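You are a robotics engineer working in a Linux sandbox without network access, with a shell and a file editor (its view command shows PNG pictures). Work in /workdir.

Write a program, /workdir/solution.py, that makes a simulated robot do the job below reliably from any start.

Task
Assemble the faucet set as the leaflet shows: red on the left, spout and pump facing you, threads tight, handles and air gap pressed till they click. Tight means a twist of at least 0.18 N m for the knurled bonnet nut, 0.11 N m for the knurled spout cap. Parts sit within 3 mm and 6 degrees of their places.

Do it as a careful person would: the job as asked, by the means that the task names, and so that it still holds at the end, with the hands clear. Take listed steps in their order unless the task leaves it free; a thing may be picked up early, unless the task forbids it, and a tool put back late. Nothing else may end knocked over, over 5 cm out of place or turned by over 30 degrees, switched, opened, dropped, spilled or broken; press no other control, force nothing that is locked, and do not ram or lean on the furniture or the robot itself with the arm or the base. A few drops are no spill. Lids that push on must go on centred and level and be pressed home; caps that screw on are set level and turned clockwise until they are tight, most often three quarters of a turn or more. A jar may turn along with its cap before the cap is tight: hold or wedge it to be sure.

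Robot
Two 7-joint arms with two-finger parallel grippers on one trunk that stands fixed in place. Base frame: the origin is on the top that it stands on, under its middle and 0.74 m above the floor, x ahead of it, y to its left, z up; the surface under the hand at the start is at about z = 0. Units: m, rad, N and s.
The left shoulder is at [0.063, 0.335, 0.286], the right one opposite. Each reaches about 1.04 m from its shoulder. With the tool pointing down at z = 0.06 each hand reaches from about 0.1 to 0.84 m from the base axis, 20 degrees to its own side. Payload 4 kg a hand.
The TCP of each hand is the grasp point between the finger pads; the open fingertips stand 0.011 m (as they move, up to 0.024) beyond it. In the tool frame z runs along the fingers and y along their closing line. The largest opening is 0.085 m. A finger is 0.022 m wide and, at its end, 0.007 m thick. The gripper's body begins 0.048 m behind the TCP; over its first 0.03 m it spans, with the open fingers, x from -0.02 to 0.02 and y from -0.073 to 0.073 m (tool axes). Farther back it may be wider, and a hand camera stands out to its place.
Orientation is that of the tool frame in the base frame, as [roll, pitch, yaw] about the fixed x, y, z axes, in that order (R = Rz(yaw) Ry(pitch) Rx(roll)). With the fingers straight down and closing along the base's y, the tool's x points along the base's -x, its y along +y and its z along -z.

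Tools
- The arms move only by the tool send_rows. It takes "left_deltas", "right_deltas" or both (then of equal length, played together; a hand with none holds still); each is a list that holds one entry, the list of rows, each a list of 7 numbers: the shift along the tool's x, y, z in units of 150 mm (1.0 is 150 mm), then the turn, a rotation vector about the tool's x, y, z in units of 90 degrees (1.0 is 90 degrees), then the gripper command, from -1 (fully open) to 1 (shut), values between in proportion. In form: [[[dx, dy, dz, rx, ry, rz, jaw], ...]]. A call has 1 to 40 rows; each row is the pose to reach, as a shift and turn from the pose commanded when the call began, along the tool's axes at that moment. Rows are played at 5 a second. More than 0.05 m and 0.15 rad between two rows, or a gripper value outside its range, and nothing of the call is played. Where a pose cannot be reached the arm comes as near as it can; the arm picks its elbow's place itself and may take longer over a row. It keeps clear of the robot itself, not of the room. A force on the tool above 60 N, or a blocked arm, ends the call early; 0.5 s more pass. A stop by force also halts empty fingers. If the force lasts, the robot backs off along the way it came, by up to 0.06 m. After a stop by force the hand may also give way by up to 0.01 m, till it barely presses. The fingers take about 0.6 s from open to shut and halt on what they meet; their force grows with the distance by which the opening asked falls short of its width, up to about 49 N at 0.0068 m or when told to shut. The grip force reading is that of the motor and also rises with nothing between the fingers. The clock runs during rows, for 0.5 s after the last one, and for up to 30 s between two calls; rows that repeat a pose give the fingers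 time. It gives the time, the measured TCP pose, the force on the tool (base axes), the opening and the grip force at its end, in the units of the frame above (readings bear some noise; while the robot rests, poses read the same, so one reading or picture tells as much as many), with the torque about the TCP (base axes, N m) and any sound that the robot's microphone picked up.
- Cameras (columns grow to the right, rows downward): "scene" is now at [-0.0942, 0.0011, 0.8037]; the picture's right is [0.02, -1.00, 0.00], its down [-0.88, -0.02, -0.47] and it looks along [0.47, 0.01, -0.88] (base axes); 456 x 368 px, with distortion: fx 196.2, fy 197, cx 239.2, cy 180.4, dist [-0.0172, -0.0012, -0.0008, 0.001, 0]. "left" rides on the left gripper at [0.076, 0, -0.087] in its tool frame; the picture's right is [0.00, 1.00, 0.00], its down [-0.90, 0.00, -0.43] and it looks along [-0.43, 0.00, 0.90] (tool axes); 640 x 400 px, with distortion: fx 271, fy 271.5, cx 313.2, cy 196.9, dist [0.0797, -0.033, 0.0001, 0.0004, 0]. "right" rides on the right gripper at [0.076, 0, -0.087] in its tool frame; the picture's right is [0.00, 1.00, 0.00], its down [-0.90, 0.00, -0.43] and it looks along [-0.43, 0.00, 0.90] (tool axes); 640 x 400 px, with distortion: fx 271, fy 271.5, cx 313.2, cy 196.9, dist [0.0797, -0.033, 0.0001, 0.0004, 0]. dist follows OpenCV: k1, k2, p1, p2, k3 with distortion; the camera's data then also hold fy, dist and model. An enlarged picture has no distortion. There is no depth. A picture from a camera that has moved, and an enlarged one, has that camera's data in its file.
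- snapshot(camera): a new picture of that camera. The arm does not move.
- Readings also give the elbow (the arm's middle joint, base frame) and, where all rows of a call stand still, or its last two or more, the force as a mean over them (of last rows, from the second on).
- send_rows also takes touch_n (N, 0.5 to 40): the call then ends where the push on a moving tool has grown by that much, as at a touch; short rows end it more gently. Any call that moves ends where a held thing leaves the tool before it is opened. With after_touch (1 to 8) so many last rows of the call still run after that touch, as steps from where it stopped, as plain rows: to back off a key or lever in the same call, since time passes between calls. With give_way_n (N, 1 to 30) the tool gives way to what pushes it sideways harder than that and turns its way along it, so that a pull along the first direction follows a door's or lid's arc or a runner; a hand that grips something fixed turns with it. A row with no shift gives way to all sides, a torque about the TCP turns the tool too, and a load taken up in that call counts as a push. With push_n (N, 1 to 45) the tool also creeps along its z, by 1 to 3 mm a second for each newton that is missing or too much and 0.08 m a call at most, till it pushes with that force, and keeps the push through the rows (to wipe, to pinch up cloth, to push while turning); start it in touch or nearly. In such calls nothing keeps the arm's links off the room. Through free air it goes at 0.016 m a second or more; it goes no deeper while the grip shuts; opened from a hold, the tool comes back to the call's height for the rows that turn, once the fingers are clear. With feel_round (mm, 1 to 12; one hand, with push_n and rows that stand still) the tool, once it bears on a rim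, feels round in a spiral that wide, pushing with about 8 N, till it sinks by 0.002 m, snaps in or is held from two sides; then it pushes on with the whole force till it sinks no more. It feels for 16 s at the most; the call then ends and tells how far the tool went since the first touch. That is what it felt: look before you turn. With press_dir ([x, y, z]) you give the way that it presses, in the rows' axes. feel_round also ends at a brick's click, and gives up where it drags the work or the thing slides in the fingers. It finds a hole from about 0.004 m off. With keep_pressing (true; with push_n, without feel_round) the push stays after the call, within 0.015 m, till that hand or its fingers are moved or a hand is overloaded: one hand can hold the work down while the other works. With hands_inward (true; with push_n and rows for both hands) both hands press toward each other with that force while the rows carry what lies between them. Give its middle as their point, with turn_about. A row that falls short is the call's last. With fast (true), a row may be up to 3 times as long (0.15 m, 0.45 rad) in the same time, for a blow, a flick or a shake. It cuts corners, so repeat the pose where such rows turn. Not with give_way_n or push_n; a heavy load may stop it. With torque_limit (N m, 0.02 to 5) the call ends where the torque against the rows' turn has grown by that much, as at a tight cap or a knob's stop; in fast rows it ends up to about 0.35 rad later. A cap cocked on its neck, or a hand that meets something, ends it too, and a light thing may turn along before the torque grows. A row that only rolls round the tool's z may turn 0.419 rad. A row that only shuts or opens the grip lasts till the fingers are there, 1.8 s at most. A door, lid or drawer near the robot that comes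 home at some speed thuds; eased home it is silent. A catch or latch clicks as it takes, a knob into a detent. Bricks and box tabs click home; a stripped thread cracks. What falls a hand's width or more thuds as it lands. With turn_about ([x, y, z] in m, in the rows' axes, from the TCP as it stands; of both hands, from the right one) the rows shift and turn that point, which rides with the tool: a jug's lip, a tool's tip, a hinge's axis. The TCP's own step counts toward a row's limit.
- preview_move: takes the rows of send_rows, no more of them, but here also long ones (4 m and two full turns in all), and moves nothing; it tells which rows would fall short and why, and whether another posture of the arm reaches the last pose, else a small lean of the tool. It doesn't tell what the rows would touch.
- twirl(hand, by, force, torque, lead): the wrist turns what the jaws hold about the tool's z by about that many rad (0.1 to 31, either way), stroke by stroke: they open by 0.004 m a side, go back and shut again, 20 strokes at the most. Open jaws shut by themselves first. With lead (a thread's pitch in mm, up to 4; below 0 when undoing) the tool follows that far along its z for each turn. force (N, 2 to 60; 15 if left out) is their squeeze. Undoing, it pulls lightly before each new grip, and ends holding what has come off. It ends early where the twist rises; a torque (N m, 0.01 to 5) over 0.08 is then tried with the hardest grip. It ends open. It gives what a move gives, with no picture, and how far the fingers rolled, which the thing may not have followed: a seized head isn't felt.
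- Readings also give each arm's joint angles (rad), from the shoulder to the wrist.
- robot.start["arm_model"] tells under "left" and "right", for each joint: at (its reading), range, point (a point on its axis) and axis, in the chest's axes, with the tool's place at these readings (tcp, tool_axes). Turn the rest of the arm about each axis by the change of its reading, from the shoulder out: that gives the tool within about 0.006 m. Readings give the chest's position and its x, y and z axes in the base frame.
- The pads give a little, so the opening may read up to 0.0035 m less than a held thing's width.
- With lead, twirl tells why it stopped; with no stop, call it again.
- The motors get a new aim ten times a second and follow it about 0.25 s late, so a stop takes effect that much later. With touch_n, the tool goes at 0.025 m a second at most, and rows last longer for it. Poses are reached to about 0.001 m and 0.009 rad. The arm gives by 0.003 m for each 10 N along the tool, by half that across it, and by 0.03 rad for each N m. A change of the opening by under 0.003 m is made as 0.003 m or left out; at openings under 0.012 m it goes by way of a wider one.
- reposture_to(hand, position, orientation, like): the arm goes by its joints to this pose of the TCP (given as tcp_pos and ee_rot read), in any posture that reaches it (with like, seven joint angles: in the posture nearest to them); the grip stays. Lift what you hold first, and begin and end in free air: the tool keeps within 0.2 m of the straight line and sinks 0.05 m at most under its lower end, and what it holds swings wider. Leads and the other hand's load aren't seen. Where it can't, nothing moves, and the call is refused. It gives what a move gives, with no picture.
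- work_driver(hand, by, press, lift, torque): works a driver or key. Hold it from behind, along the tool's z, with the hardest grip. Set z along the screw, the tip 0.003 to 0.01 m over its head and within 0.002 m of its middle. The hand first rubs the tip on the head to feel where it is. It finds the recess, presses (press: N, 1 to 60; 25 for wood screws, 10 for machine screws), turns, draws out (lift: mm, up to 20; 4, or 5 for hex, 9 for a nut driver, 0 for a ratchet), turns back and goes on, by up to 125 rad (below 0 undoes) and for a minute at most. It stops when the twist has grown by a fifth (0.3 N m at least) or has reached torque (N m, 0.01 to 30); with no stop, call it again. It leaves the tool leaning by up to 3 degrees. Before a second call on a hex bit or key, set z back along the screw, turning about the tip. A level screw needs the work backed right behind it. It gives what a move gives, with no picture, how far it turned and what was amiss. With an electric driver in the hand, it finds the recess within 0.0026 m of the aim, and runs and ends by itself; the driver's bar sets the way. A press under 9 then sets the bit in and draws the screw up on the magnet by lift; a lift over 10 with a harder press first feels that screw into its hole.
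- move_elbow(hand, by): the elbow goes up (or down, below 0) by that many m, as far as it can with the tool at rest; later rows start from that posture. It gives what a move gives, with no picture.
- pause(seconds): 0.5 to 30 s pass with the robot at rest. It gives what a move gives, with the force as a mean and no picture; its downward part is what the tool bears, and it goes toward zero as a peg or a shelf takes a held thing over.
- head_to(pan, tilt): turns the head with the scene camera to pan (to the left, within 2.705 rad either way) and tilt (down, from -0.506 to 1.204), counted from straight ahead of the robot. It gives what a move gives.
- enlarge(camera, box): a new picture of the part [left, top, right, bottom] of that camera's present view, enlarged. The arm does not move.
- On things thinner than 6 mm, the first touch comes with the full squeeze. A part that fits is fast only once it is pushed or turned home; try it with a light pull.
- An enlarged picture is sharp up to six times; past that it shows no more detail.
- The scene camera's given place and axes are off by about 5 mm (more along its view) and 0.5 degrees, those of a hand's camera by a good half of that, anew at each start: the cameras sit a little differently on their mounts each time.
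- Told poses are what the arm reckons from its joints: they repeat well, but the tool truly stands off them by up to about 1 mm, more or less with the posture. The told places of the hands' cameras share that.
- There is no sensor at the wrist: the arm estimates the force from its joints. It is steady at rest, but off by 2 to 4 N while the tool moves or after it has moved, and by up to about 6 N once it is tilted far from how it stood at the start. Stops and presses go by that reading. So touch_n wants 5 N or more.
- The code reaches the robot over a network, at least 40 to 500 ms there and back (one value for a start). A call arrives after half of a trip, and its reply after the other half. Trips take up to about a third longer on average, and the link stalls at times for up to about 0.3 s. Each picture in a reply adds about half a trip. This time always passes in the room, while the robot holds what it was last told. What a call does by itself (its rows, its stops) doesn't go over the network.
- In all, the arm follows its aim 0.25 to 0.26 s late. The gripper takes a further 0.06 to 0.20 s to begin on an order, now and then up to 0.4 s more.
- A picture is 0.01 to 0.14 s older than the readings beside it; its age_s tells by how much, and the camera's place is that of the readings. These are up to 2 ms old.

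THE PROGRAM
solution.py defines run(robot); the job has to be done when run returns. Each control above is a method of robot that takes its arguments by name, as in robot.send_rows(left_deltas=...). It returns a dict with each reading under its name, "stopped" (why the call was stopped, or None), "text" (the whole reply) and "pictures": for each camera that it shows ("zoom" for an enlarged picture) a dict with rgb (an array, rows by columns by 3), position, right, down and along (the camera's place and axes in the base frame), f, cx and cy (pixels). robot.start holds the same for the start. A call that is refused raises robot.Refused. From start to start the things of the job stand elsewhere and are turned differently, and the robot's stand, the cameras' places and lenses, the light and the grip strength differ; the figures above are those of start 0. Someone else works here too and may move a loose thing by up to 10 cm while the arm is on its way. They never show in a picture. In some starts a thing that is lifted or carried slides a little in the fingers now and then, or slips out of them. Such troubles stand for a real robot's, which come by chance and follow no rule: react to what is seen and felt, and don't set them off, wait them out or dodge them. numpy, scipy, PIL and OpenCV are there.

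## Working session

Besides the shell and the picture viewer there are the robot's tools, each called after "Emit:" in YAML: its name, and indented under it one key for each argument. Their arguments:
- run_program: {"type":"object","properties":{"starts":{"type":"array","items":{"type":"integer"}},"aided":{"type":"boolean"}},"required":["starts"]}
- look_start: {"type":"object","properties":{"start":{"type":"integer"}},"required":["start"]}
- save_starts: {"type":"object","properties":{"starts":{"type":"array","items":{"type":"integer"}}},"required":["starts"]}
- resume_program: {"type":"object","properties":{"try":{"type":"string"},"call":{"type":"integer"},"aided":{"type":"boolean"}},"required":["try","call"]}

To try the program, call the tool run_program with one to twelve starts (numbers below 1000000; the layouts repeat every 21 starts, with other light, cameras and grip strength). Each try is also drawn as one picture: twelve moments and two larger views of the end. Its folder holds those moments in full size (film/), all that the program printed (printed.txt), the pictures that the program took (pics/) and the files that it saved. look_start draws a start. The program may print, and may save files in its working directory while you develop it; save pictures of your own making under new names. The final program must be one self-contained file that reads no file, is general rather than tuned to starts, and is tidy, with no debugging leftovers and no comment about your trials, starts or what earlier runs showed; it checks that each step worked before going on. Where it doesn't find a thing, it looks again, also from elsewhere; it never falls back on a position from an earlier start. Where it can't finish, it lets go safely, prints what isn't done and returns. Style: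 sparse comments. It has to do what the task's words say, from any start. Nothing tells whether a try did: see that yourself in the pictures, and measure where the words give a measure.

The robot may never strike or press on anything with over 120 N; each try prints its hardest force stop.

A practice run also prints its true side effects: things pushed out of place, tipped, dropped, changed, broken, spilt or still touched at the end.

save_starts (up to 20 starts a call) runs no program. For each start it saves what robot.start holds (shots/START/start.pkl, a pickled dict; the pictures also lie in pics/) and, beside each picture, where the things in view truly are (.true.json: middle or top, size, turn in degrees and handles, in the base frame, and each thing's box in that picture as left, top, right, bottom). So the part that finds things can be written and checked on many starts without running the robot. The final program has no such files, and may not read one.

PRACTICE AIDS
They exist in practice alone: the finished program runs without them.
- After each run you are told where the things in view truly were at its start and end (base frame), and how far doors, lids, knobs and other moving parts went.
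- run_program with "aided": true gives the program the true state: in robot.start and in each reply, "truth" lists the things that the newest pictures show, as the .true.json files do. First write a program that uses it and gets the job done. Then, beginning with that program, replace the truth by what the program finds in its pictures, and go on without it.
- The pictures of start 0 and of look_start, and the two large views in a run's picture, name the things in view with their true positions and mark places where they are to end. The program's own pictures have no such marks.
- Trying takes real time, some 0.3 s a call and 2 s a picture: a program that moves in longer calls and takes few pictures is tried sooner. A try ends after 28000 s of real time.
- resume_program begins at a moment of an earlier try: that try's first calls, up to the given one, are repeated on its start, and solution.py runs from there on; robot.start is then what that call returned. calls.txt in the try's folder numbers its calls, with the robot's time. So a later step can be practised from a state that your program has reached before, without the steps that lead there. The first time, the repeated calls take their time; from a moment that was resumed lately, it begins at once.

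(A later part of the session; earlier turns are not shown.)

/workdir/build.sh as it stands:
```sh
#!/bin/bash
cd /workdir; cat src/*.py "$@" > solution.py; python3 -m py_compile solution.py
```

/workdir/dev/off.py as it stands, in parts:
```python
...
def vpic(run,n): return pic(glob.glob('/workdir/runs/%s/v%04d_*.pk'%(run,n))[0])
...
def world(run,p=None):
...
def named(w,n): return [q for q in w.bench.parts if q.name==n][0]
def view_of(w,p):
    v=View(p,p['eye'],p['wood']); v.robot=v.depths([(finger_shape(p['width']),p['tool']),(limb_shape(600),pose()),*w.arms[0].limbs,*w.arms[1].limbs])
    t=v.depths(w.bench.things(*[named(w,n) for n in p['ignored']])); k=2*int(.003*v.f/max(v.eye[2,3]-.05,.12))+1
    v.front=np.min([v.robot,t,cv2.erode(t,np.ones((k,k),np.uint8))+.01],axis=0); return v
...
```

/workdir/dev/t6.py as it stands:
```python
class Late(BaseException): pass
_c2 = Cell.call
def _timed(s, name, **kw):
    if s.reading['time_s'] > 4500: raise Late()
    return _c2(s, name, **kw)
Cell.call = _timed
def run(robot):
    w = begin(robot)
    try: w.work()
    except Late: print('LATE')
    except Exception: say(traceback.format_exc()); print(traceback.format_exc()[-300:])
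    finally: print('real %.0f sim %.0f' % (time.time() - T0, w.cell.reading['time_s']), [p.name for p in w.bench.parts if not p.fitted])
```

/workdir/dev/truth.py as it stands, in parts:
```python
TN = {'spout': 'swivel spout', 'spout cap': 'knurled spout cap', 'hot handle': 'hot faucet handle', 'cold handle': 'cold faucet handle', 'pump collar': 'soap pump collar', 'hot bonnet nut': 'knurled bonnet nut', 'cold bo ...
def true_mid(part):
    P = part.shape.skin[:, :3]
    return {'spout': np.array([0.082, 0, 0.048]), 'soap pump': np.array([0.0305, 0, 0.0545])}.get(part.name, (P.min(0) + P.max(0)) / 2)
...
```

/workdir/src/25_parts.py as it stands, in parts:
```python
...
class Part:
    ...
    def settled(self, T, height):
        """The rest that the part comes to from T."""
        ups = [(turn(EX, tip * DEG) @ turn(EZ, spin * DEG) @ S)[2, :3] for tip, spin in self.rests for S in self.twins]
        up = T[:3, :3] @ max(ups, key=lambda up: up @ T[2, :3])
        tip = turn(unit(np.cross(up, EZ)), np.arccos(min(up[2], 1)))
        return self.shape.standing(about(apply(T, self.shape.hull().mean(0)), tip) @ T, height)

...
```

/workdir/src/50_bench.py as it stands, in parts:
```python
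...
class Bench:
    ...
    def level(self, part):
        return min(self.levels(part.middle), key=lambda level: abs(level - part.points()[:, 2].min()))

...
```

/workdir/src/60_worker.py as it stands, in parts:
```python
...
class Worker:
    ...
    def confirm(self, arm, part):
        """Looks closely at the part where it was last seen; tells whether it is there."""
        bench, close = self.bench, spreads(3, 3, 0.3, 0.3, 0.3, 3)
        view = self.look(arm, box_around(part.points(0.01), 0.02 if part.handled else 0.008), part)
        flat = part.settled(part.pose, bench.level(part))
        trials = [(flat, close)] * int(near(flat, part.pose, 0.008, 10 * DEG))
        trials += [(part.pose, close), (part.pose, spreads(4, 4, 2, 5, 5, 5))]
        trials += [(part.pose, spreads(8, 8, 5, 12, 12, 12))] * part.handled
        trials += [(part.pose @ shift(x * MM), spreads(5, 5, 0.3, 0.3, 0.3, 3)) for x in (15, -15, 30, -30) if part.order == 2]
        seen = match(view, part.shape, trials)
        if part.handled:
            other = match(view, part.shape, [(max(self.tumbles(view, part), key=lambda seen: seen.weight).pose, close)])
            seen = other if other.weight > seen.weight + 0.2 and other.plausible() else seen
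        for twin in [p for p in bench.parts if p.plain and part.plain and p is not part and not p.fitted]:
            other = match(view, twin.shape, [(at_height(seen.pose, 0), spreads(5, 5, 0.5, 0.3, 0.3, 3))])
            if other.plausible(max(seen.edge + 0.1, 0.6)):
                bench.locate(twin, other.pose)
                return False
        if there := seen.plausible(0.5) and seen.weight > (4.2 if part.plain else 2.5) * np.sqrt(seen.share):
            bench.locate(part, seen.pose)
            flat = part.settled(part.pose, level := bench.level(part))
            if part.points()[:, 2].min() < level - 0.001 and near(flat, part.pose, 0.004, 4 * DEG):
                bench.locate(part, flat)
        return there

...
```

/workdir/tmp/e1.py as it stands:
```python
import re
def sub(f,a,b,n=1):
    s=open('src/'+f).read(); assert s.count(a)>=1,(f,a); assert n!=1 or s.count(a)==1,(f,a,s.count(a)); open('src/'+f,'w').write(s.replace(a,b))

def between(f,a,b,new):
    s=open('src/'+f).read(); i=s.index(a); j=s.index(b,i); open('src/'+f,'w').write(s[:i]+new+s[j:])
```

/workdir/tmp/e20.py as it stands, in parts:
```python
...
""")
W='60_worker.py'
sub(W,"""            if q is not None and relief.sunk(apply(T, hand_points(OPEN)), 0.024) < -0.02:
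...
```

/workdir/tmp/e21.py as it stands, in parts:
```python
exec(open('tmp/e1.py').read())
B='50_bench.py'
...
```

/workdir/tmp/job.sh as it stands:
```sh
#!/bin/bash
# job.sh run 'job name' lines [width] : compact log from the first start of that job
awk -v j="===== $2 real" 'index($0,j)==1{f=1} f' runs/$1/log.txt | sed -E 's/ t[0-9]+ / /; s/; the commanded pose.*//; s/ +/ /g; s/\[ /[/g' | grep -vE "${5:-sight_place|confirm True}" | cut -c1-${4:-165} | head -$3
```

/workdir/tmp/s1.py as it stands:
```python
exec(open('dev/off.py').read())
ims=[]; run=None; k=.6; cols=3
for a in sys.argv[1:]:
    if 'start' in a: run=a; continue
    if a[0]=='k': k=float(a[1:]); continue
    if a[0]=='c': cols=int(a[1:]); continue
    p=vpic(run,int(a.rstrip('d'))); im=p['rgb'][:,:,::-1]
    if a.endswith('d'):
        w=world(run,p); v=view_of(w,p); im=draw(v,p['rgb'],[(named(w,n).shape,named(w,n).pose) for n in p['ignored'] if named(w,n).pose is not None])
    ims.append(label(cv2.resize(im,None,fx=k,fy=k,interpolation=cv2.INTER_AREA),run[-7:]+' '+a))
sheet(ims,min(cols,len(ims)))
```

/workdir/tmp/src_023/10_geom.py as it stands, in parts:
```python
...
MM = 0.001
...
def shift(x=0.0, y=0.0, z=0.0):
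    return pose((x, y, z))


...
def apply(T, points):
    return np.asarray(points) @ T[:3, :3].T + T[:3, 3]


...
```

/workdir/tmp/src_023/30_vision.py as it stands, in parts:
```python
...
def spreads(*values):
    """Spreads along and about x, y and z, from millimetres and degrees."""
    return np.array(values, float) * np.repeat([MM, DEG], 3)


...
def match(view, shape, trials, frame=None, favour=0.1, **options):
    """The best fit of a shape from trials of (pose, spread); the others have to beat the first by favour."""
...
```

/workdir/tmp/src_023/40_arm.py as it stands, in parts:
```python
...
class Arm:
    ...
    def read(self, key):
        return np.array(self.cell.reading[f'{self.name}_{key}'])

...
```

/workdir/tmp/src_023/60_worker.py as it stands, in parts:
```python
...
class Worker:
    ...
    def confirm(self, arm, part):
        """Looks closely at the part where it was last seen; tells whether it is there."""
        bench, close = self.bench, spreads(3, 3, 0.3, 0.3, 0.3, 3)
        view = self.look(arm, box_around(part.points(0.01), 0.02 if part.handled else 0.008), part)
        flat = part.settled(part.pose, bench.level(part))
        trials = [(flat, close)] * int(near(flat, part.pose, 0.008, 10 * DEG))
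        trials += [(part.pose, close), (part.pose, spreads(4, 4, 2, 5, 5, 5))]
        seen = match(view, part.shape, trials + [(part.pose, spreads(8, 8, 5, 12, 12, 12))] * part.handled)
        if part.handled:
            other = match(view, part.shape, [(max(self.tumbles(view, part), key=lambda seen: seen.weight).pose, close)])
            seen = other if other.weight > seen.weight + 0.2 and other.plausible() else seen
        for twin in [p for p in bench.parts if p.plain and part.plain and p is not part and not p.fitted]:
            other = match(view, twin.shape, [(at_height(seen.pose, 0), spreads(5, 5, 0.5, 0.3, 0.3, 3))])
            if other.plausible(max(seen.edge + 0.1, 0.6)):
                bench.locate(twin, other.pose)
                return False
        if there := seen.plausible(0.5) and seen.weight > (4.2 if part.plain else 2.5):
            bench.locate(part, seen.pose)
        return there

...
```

```bash
cd /workdir && tmp/job.sh 023_start112 'deck plate' 70 170 'sight_place'
```

```text
===== deck plate real 377
137 confirm True like 0.88 1.00 0.58 w10.2 #2 err[0.9 -0.5 -1.7] lean 1/0
141 confirm True like 0.84 1.00 0.53 w11.4 #0 err[0.3 0. -0.4] lean 0/0
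141 approach left w56 open 70 tilt 0 cost 11.0 7.7 seats False at [176.9 -210.9 22.4] slide [0. 0. 0.]
143 reach_in miss [0. -0.4 -0.3]
147 load w56.0 moved [-0.9 1.1 -0.2] [-0. -0.2 0. ] like 0.86 0.99 0.49 w9.0 #0 err[0.5 -0.6 -0.2] lean 0/0
152 load w56.0 moved [0.9 -1.8 0.6] [0.7 -0.5 -0.4] like 0.89 0.95 0.50 w8.9 #2 / 0.89 0.95 0.50 w8.9 #0 err[0.1 -1.2 -1. ] lean 1/0
 > 153 send_rows play line stopped in row 23 (left hand): touch
155 lay_down 
160 confirm True like 0.77 0.99 1.00 w9.0 #0 / 0.13 0.29 0.97 w-2.0 #0 / 0.78 0.99 1.00 w9.2 #0 err[1.9 -0.1 -0.1] lean 0/0
164 confirm True like 0.63 0.91 0.96 w5.8 #3 / 0.08 0.30 0.78 w-2.7 #0 / 0.28 0.58 1.00 w-0.7 #0 err[-21.9 -10.4 -3. ] lean 7/0
168 confirm True like 0.58 0.82 0.99 w5.5 #3 / 0.17 0.33 1.00 w-2.4 #0 / 0.23 0.43 0.93 w-1.8 #0 err[-20.4 -24. -3.3] lean 5/0
173 confirm True like 0.54 0.80 1.00 w5.2 #0 / 0.11 0.34 0.94 w-2.6 #0 / 0.54 0.79 1.00 w5.2 #0 err[-20.1 -24. 0.1] lean 0/0
178 confirm True like 0.60 0.84 1.00 w5.4 #0 / 0.13 0.31 0.99 w-2.0 #0 / 0.61 0.84 1.00 w5.6 #0 err[-19.9 -23.4 -0.1] lean 0/0
183 confirm True like 0.64 0.86 0.81 w5.6 #0 / 0.10 0.44 0.88 w-2.6 #0 / 0.66 0.87 0.79 w6.2 #0 err[-22.1 -24.1 -0.1] lean 0/0
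187 confirm True like 0.71 0.87 0.74 w6.5 #0 / 0.09 0.44 0.74 w-2.5 #0 / 0.70 0.87 0.74 w6.4 #0 err[-21.4 -23.3 0.1] lean 0/0
187 approach left w56 open 70 tilt 0 cost 2.1 0.0 seats True at [672.8 323.9 23.2] slide [0. 0. 0.]
189 reach_in miss [0.3 0.4 -0.1]
193 load w56.0 moved [-1.8 -0.3 -0.1] [0. -1. 0.1] like 0.66 0.85 0.66 w6.1 #0 err[-20.6 -21.7 0.5] lean 1/0
197 load w56.0 moved [-0. -0. 0.] [0. 0. 0.] like 0.64 0.98 0.65 w6.2 #0 err[-0. -30.7 0.7] lean 0/1
201 load w56.0 moved [-0. -0. 0.] [0. 0. 0.] like 0.64 0.95 0.65 w6.3 #0 err[0.5 -30.3 0.9] lean 0/1
 > 203 send_rows play line stopped in row 12 (left hand): touch
 feel went [-1.4 -0.5 -21. ] tip 166.4 foot 164.4 F [-1.4 -3.1 -2.4] [43. -22. -9.]
 push went [0.7 -0.6 -0.9] tip 165.5 foot 164.1 F [-2.6 -1.7 7.8] [1. -25. -14.]
205 load w56.0 moved [-0. -0. 0.] [0. 0. 0.] like 0.65 0.95 0.65 w5.0 #0 err[0.5 -30.8 1.1] lean 1/2
210 peck True
 > 211 send_rows play line stopped in row 5 (left hand): touch
 feel went [-0.2 -0.9 -6.2] tip 158.3 foot 156.5 F [-0.7 -2. -1. ] [36. -2. 4.]
 push went [0.2 0. -0.2] tip 158.1 foot 156.5 F [-4. -2.2 7.2] [19. -9. -11.]
213 load w56.0 moved [-3.1 0.1 -9.2] [0.1 9.3 -1. ] like 0.66 0.93 0.63 w5.4 #3 / 0.65 0.93 0.63 w5.4 #0 err[-0.3 -28.7 7.7] lean 10/12
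214 load w56.0 moved [-0. -0. 0.] [0. 0. 0.] like 0.65 0.93 0.66 w5.3 #0 err[-0.3 -28.7 7.7] lean 10/12
216 load w56.0 moved [-5.5 -0.4 0.3] [0.5 1.3 0.6] like 0.70 0.93 0.67 w6.8 #2 / 0.70 0.94 0.69 w6.9 #0 err[1. -22.8 6.5] lean 11/12
216 sink False tilt 1 off [2.1 4.6 104.7] F [0.3 -2.3 -2.2] TRUE [1. 30. 204.] yaw 90.0 tilt 12 z [0.168, 0.24]
!!!!! 216 deck plate it cannot be put there as it sits in the fingers
220 load w56.0 moved [-5.1 1.5 0.1] [-0. 0.8 -0. ] like 0.76 0.95 0.69 w7.8 #2 / 0.76 0.95 0.69 w7.7 #0 err[14.4 11.8 3.5] lean 2/2
224 load w56.0 moved [0. -0. 0.] [0. 0. 0.] like 0.75 0.95 0.70 w8.1 #0 err[13.8 12.5 3.1] lean 1/1
 > 225 send_rows play line stopped in row 24 (left hand): touch
227 lay_down 
===== deck plate real 627
231 confirm True like 0.82 1.00 1.00 w9.4 #3 / 0.09 0.33 0.99 w-2.8 #0 / 0.82 1.00 1.00 w9.5 #0 err[1.7 -0.9 -3.1] lean 4/0
236 confirm True like 0.81 1.00 0.97 w9.9 #0 / 0.17 0.26 0.97 w-1.6 #0 / 0.83 1.00 0.97 w10.3 #0 err[2.8 -0.5 0.1] lean 0/0
241 confirm True like 0.75 0.99 1.00 w8.6 #0 / 0.12 0.31 0.95 w-2.2 #0 / 0.75 0.99 1.00 w8.6 #0 err[2.1 -1. -0.1] lean 0/0
245 confirm True like 0.77 0.99 0.98 w8.8 #0 / 0.10 0.36 0.80 w-2.3 #0 / 0.74 0.99 0.98 w8.4 #0 err[1.5 -0.8 -0. ] lean 0/0
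245 approach left w56 open 70 tilt 0 cost 0.9 0.0 seats True at [630.3 352.1 23.1] slide [0. 0. 0.]
247 reach_in miss [0.6 -0. 0.1]
251 load w56.0 moved [0.5 1. 0.5] [-0. 0. 0.1] like 0.89 0.99 0.71 w8.2 #0 err[1.2 -0.4 -0.4] lean 0/0
255 load w56.0 moved [-0.4 -1. 2.6] [0. 2.9 -0.2] like 0.88 0.99 0.74 w8.2 #2 / 0.85 0.99 0.75 w8.0 #0 err[-0.6 -1.8 -0.5] lean 3/3
259 load w56.0 moved [0.1 -0.7 -0.3] [0.2 -0.4 0.2] like 0.89 0.99 0.75 w8.3 #2 / 0.86 0.99 0.75 w8.0 #0 err[0.5 -1.6 -0.5] lean 1/1
 feel went [1.9 -1.8 -99. ] tip 88.9 foot 85.7 F [0.4 -2.6 -0.6] [16. 4. -6.]
 > 262 send_rows play line stopped in row 2 (left hand): touch
 feel went [-0.2 -0.6 -1.6] tip 87.3 foot 84.1 F [-0.2 -1.4 -0.9] [1. 3. -16.]
 push went [0.3 -0.2 -0.3] tip 87.0 foot 83.7 F [-0.4 -0.1 8.5] [4. 30. 8.]
264 load w56.0 moved [0. -0. 0.] [0. 0. 0.] like 0.85 1.00 0.44 w10.3 #0 err[0.4 -1.3 -0.3] lean 0/0
264 sink True tilt 2 off [-0. -1.4 -0.3] F [-0.4 -0.1 8.5] TRUE [1. -1. 94.] yaw 90.0 tilt 0 z [0.084, 0.104]
267 inspect True like 0.81 0.98 0.60 w7.9 #0 / 0.84 0.98 0.60 w8.0 #0 off [-2.5 -1.2 -0.2] lean 0.2 yaw -179.7 TRUE [1. -1. 94.] yaw 90.0 tilt 0 z [0.084, 0.104]
===== hot bonnet nut real 700
274 confirm True like 0.99 0.96 1.00 w8.9 #0 err[2.8 3.1 -0.1] lean 0/0
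278 confirm True like 0.96 0.97 1.00 w8.5 #0 err[2.4 2.5 -0.2] lean 0/0
278 approach right w40 open 54 tilt 30 cost 2.4 1.1 seats True at [367. -503.9 28.1] slide [0. 0. 0.]
280 reach_in miss [0.6 0.4 -0.4]
284 load w40.8 moved [-0.1 -0.5 0.1] [0. -0.1 -0.1] like 0.96 0.97 0.98 w8.2 #0 err[2.6 3. 0.1] lean 0/0
289 load w40.8 moved [-2.8 -1. -0.2] [0.4 -1.6 -0.1] like 0.89 0.84 0.96 w7.3 #1 err[1.4 1.5 -0.5] lean 1/0
293 load w40.8 moved [-0.1 -0.5 -0.3] [0.2 0. 0. ] like 0.98 0.87 0.95 w8.0 #1 err[1.8 1.5 -1.4] lean 0/2
 > 295 send_rows play line stopped in row 22 (right hand): touch
 feel went [0.3 -0.8 -47. ] tip 120.6 foot 114.6 F [-2.1 1.1 1.9] [2. -46. 17.]
 push went [0. -0.1 0. ] tip 120.6 foot 114.6 F [-3. 1. 10.] [-8. -44. 16.]
297 load w40.8 moved [0. -0. -0.] [0. 0. 0.] like 0.95 0.89 0.81 w7.3 #0 err[2.2 1.6 -0.4] lean 0/0
297 sink True tilt 32 off [-0.1 0.4 3.5] F [-3. 1. 10.] TRUE [0. 100. 124.] yaw -26.0 tilt 0 z [0.115, 0.133]
300 inspect True like 1.00 0.83 0.91 w9.0 #0 off [2.5 0.6 2.4] lean 0.1 yaw -74.9 TRUE [0. 100. 125.] yaw -26.0 tilt 0 z [0.116, 0.134]
307 reach_in miss [-0.8 0.1 -0.4]
```

```bash
cd /workdir && cat > tmp/c7.py <<'EOF'
import sys
exec(open('dev/off.py').read())
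run=sys.argv[1]
for n in sys.argv[2:]:
    p=vpic(run,int(n)); w=world(run,p); part=named(w,p['ignored'][0]); part.handled=True
    v=view_of(w,p); w.look=lambda *a:v
    t=[t for t in p['truth'] if t['name']==TN.get(part.name,part.name)]
    e=lambda: min(((apply(part.pose,true_mid(part))-x['centre'])/MM for x in t),key=np.linalg.norm)
    b=e(); t0=time.process_time(); r=w.confirm(w.arms[0],part)
    print(n,part.name,r,b,'->',e(),'%.1fs'%(time.process_time()-t0))
EOF
OMP_NUM_THREADS=1 python3 tmp/c7.py 023_start112 160 164 168 173 178 183 187 231; grep -n "fingers did not get it" runs/023_start115/log.txt; tmp/job.sh 023_start115 'soap pump' 50 170 sight_place | grep -E "confirm|!!!|approach"
```

```text
160 deck plate True [ 0.97 -0.79  0.  ] -> [ 1.73 -0.28 -0.14] 1.8s
164 deck plate True [-43.14   2.91  -0.06] -> [-22.66 -10.03   0.  ] 1.8s
168 deck plate True [-39.92  -8.4   -3.  ] -> [-20.43 -24.01  -2.95] 2.1s
173 deck plate True [-20.38 -24.02  -3.28] -> [ 1.63 -2.03 -1.94] 1.9s
178 deck plate True [-20.14 -23.97   0.06] -> [ 1.75 -0.49 -0.02] 1.5s
183 deck plate True [-19.91 -23.38  -0.12] -> [ 0.39 -0.88 -0.14] 1.6s
187 deck plate True [-22.08 -24.14  -0.11] -> [-0.1  -1.13 -0.14] 1.6s
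231 deck plate True [13.82 11.74  0.  ] -> [ 2.11 -0.76 -0.16] 1.6s
328:!!!!! 718 soap pump the fingers did not get it
335:!!!!! 733 soap pump the fingers did not get it
341:!!!!! 746 soap pump the fingers did not get it
348:!!!!! 760 soap pump the fingers did not get it
665 confirm True like 0.80 0.97 1.00 w6.9 #0 err[-0.3 0.9 0.1] lean 90/90
669 confirm True like 0.83 0.94 1.00 w7.0 #0 err[-0.6 1.1 0.2] lean 90/90
669 approach left w0 open 0 tilt 45 cost 3.5 0.9 seats False at [571.2 494.1 29.4] slide [-52.5 0. 0. ]
679 confirm True like 0.91 1.00 1.00 w9.3 #3 / 0.22 0.24 1.00 w-1.4 #0 / 0.44 0.57 1.00 w1.3 #0 err[-0.9 -0.3 -0.7] lean 88/90
684 confirm True like 0.85 1.00 1.00 w8.1 #0 / 0.24 0.31 1.00 w-1.1 #0 / 0.84 1.00 1.00 w8.1 #0 err[-0.6 -0.5 0. ] lean 90/90
690 confirm True like 0.76 0.94 1.00 w6.8 #0 / 0.25 0.58 0.99 w-1.4 #0 / 0.76 0.94 1.00 w6.8 #0 err[-0.4 1.7 0. ] lean 90/90
694 confirm True like 0.75 0.98 1.00 w7.1 #0 / 0.28 0.55 1.00 w-0.8 #0 / 0.75 0.98 1.00 w7.2 #0 err[-0.7 1.4 -0.2] lean 90/90
694 approach left w0 open 0 tilt 30 cost -1.0 0.4 seats False at [388. 599.8 34. ] slide [16.3 -39.3 0. ]
705 confirm True like 0.35 0.23 1.00 w-0.1 #3 / 0.19 0.20 1.00 w-1.5 #0 / 0.68 0.83 1.00 w5.7 #0 err[3.6 -60.4 0.1] lean 90/90
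711 confirm True like 0.71 0.85 1.00 w5.7 #0 / 0.29 0.26 1.00 w-0.8 #0 / 0.71 0.85 1.00 w5.7 #0 err[4.6 -59.9 0. ] lean 90/90
715 confirm True like 0.70 0.85 1.00 w6.3 #0 / 0.28 0.25 1.00 w-1.0 #0 / 0.70 0.85 1.00 w6.3 #0 err[4.9 -59.9 0. ] lean 90/90
715 approach left w7 open 21 tilt 7 cost 11.3 0.0 seats False at [417.8 466.8 29.3] slide [0. 0. 0.]
!!!!! 718 soap pump the fingers did not get it
726 confirm True like 0.68 0.82 1.00 w5.6 #0 / 0.20 0.27 1.00 w-1.6 #0 / 0.68 0.82 1.00 w5.6 #0 err[3.1 -59.4 0. ] lean 90/90
730 confirm True like 0.57 0.69 0.63 w3.7 #0 / 0.14 0.04 0.41 w-1.1 #0 / 0.57 0.69 0.63 w3.7 #0 err[3.1 -59.5 0. ] lean 90/90
730 approach left w7 open 21 tilt 7 cost 11.7 0.3 seats False at [415.6 473. 32.1] slide [0. 0. 0.]
!!!!! 733 soap pump the fingers did not get it
739 confirm True like 0.69 0.82 1.00 w6.5 #0 / 0.25 0.28 1.00 w-0.9 #0 / 0.69 0.81 1.00 w6.5 #0 err[3.3 -59.4 0.1] lean 90/90
743 confirm True like 0.70 0.80 0.89 w6.0 #0 / 0.31 0.22 0.69 w-0.6 #0 / 0.71 0.80 0.89 w6.1 #0 err[3.6 -59.5 -0.2] lean 90/90
743 approach left w7 open 21 tilt 22 cost 14.9 0.4 seats False at [417.1 460.5 30.4] slide [0. 0. 0.]
!!!!! 746 soap pump the fingers did not get it
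753 confirm True like 0.72 0.85 1.00 w5.7 #0 / 0.26 0.26 1.00 w-1.0 #0 / 0.72 0.85 1.00 w5.7 #0 err[4.6 -59.9 -0. ] lean 90/90
757 confirm True like 0.73 0.85 1.00 w6.8 #0 / 0.26 0.26 1.00 w-1.2 #0 / 0.73 0.85 1.00 w6.8 #0 err[4.5 -60.2 -0. ] lean 90/90
757 approach left w7 open 21 tilt 7 cost 15.3 4.0 seats False at [417.4 466.6 29.3] slide [0. 0. 0.]
!!!!! 760 soap pump the fingers did not get it
768 confirm True like 0.64 0.85 1.00 w4.4 #0 / 0.26 0.26 1.00 w-1.1 #0 / 0.84 0.99 1.00 w7.9 #0 err[-0.8 0. 0. ] lean 90/90
773 confirm True like 0.83 0.99 1.00 w7.8 #0 / 0.28 0.33 1.00 w-0.9 #0 / 0.83 0.99 1.00 w7.9 #0 err[-0.8 -0.1 0. ] lean 90/90
777 confirm True like 0.91 0.99 0.90 w8.8 #0 / 0.37 0.38 0.88 w-0.2 #0 / 0.91 0.99 0.90 w8.9 #0 err[-0.3 0.1 0.1] lean 90/90
777 approach left w26 open 40 tilt 30 cost 6.8 3.5 seats True at [422.7 501.4 31.1] slide [0. 0. 0.]
```

```bash
cd /workdir && OMP_NUM_THREADS=1 python3 tmp/c7.py 023_start115 705 711 715 726 730 739 743 753 757 768 773 679 684; python3 tmp/s1.py 023_start112 168 >/dev/null 2>&1; ls -la tmp/a.png
```

```text
705 soap pump True [  8.92 -25.77   0.33] -> [  3.57 -60.37   0.05] 2.5s
711 soap pump True [  3.57 -60.37   0.05] -> [ 0.62  0.43 -0.04] 2.6s
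715 soap pump True [  4.63 -59.9    0.  ] -> [ 0.89  0.39 -0.04] 2.1s
726 soap pump True [  4.91 -59.93   0.01] -> [-1.18  1.02 -0.16] 2.2s
730 soap pump True [  3.08 -59.37   0.03] -> [-1.18  0.94 -0.2 ] 1.6s
739 soap pump True [  3.09 -59.48   0.02] -> [-0.9   0.94  0.07] 2.4s
743 soap pump True [  3.33 -59.43   0.1 ] -> [-0.94  0.86 -0.23] 1.8s
753 soap pump True [  3.62 -59.45  -0.21] -> [ 0.52  0.42 -0.09] 2.1s
757 soap pump True [  4.58 -59.9   -0.01] -> [ 0.6   0.15 -0.07] 2.8s
768 soap pump True [  4.55 -60.18  -0.02] -> [-0.8   0.04  0.05] 2.4s
773 soap pump True [-0.78  0.03  0.05] -> [-0.79 -0.14  0.03] 2.1s
679 soap pump True [-22.32  -0.18   0.67] -> [-0.94 -0.32 -0.96] 2.1s
684 soap pump True [-0.91 -0.33 -0.74] -> [-0.66 -0.47  0.04] 2.5s
-rw-r--r-- 1 agent agent 106767 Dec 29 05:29 tmp/a.png
```

```bash
cd /workdir && cat > tmp/ed.py <<'EOF'
exec(open('tmp/e1.py').read())
sub('60_worker.py', '''        trials += [(part.pose, spreads(8, 8, 5, 12, 12, 12))] * part.handled
        trials += [(part.pose @ shift(x * MM), spreads(5, 5, 0.3, 0.3, 0.3, 3)) for x in (15, -15, 30, -30) if part.order == 2]
        seen = match(view, part.shape, trials)
''', '''        seen = match(view, part.shape, trials + [(part.pose, spreads(8, 8, 5, 12, 12, 12))] * part.handled)
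        if part.order == 2 and seen.edge < 0.75:
            # A long plate also fits fairly well when it is off along its length.
            slid = [part.settled(seen.pose, bench.level(part)) @ shift(x * MM) for x in (0, 15, -15, 30, -30, 45, -45)]
            seen = match(view, part.shape, [(seen.pose, close)] + [(T, spreads(5, 5, 0.3, 0.3, 0.3, 3)) for T in slid])
''')
EOF
python3 tmp/ed.py; OMP_NUM_THREADS=1 python3 tmp/c7.py 023_start112 160 164 168 173 178 183 187 231
```

```text
160 deck plate True [ 0.97 -0.79  0.  ] -> [ 1.73 -0.28 -0.14] 2.4s
164 deck plate True [-43.14   2.91  -0.06] -> [-12.33   0.17  -0.08] 2.1s
168 deck plate True [-39.92  -8.4   -3.  ] -> [ 2.95  0.58 -0.04] 2.6s
173 deck plate True [-20.38 -24.02  -3.28] -> [ 2.62 -0.35  0.02] 3.0s
178 deck plate True [-20.14 -23.97   0.06] -> [ 3.35  0.6  -0.07] 2.4s
183 deck plate True [-19.91 -23.38  -0.12] -> [ 0.47 -0.93  0.05] 2.5s
187 deck plate True [-22.08 -24.14  -0.11] -> [-0.03 -1.14 -0.01] 2.7s
231 deck plate True [13.82 11.74  0.  ] -> [ 2.11 -0.76 -0.16] 2.1s
```

```bash
cd /workdir && ./build.sh && OMP_NUM_THREADS=1 timeout 560 python3 dev/mock.py 1 'pump collar' 'soap pump' > /dev/null 2>&1; grep -c Traceback tmp/mock/log.txt; tail -3 tmp/mock/log.txt | cut -c1-200; cp -r src tmp/src_024; ./build.sh dev/truth.py dev/trace.py dev/t6.py
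```

```text
0
841 inspect False like 0.93 0.46 0.60 w9.1 #0 / 0.91 0.47 0.69 w10.3 #0 / 0.90 0.47 0.69 w10.3 #0 off [2.6 0.3 9.5] lean 4.4 yaw 0.0 None
851 inspect False like 0.94 0.46 0.60 w9.5 #0 / 0.90 0.47 0.69 w10.4 #0 / 0.90 0.47 0.69 w10.3 #0 off [2.7 0.3 9.8] lean 4.3 yaw 0.0 None
    > 857 reposture_to jump travel 
```

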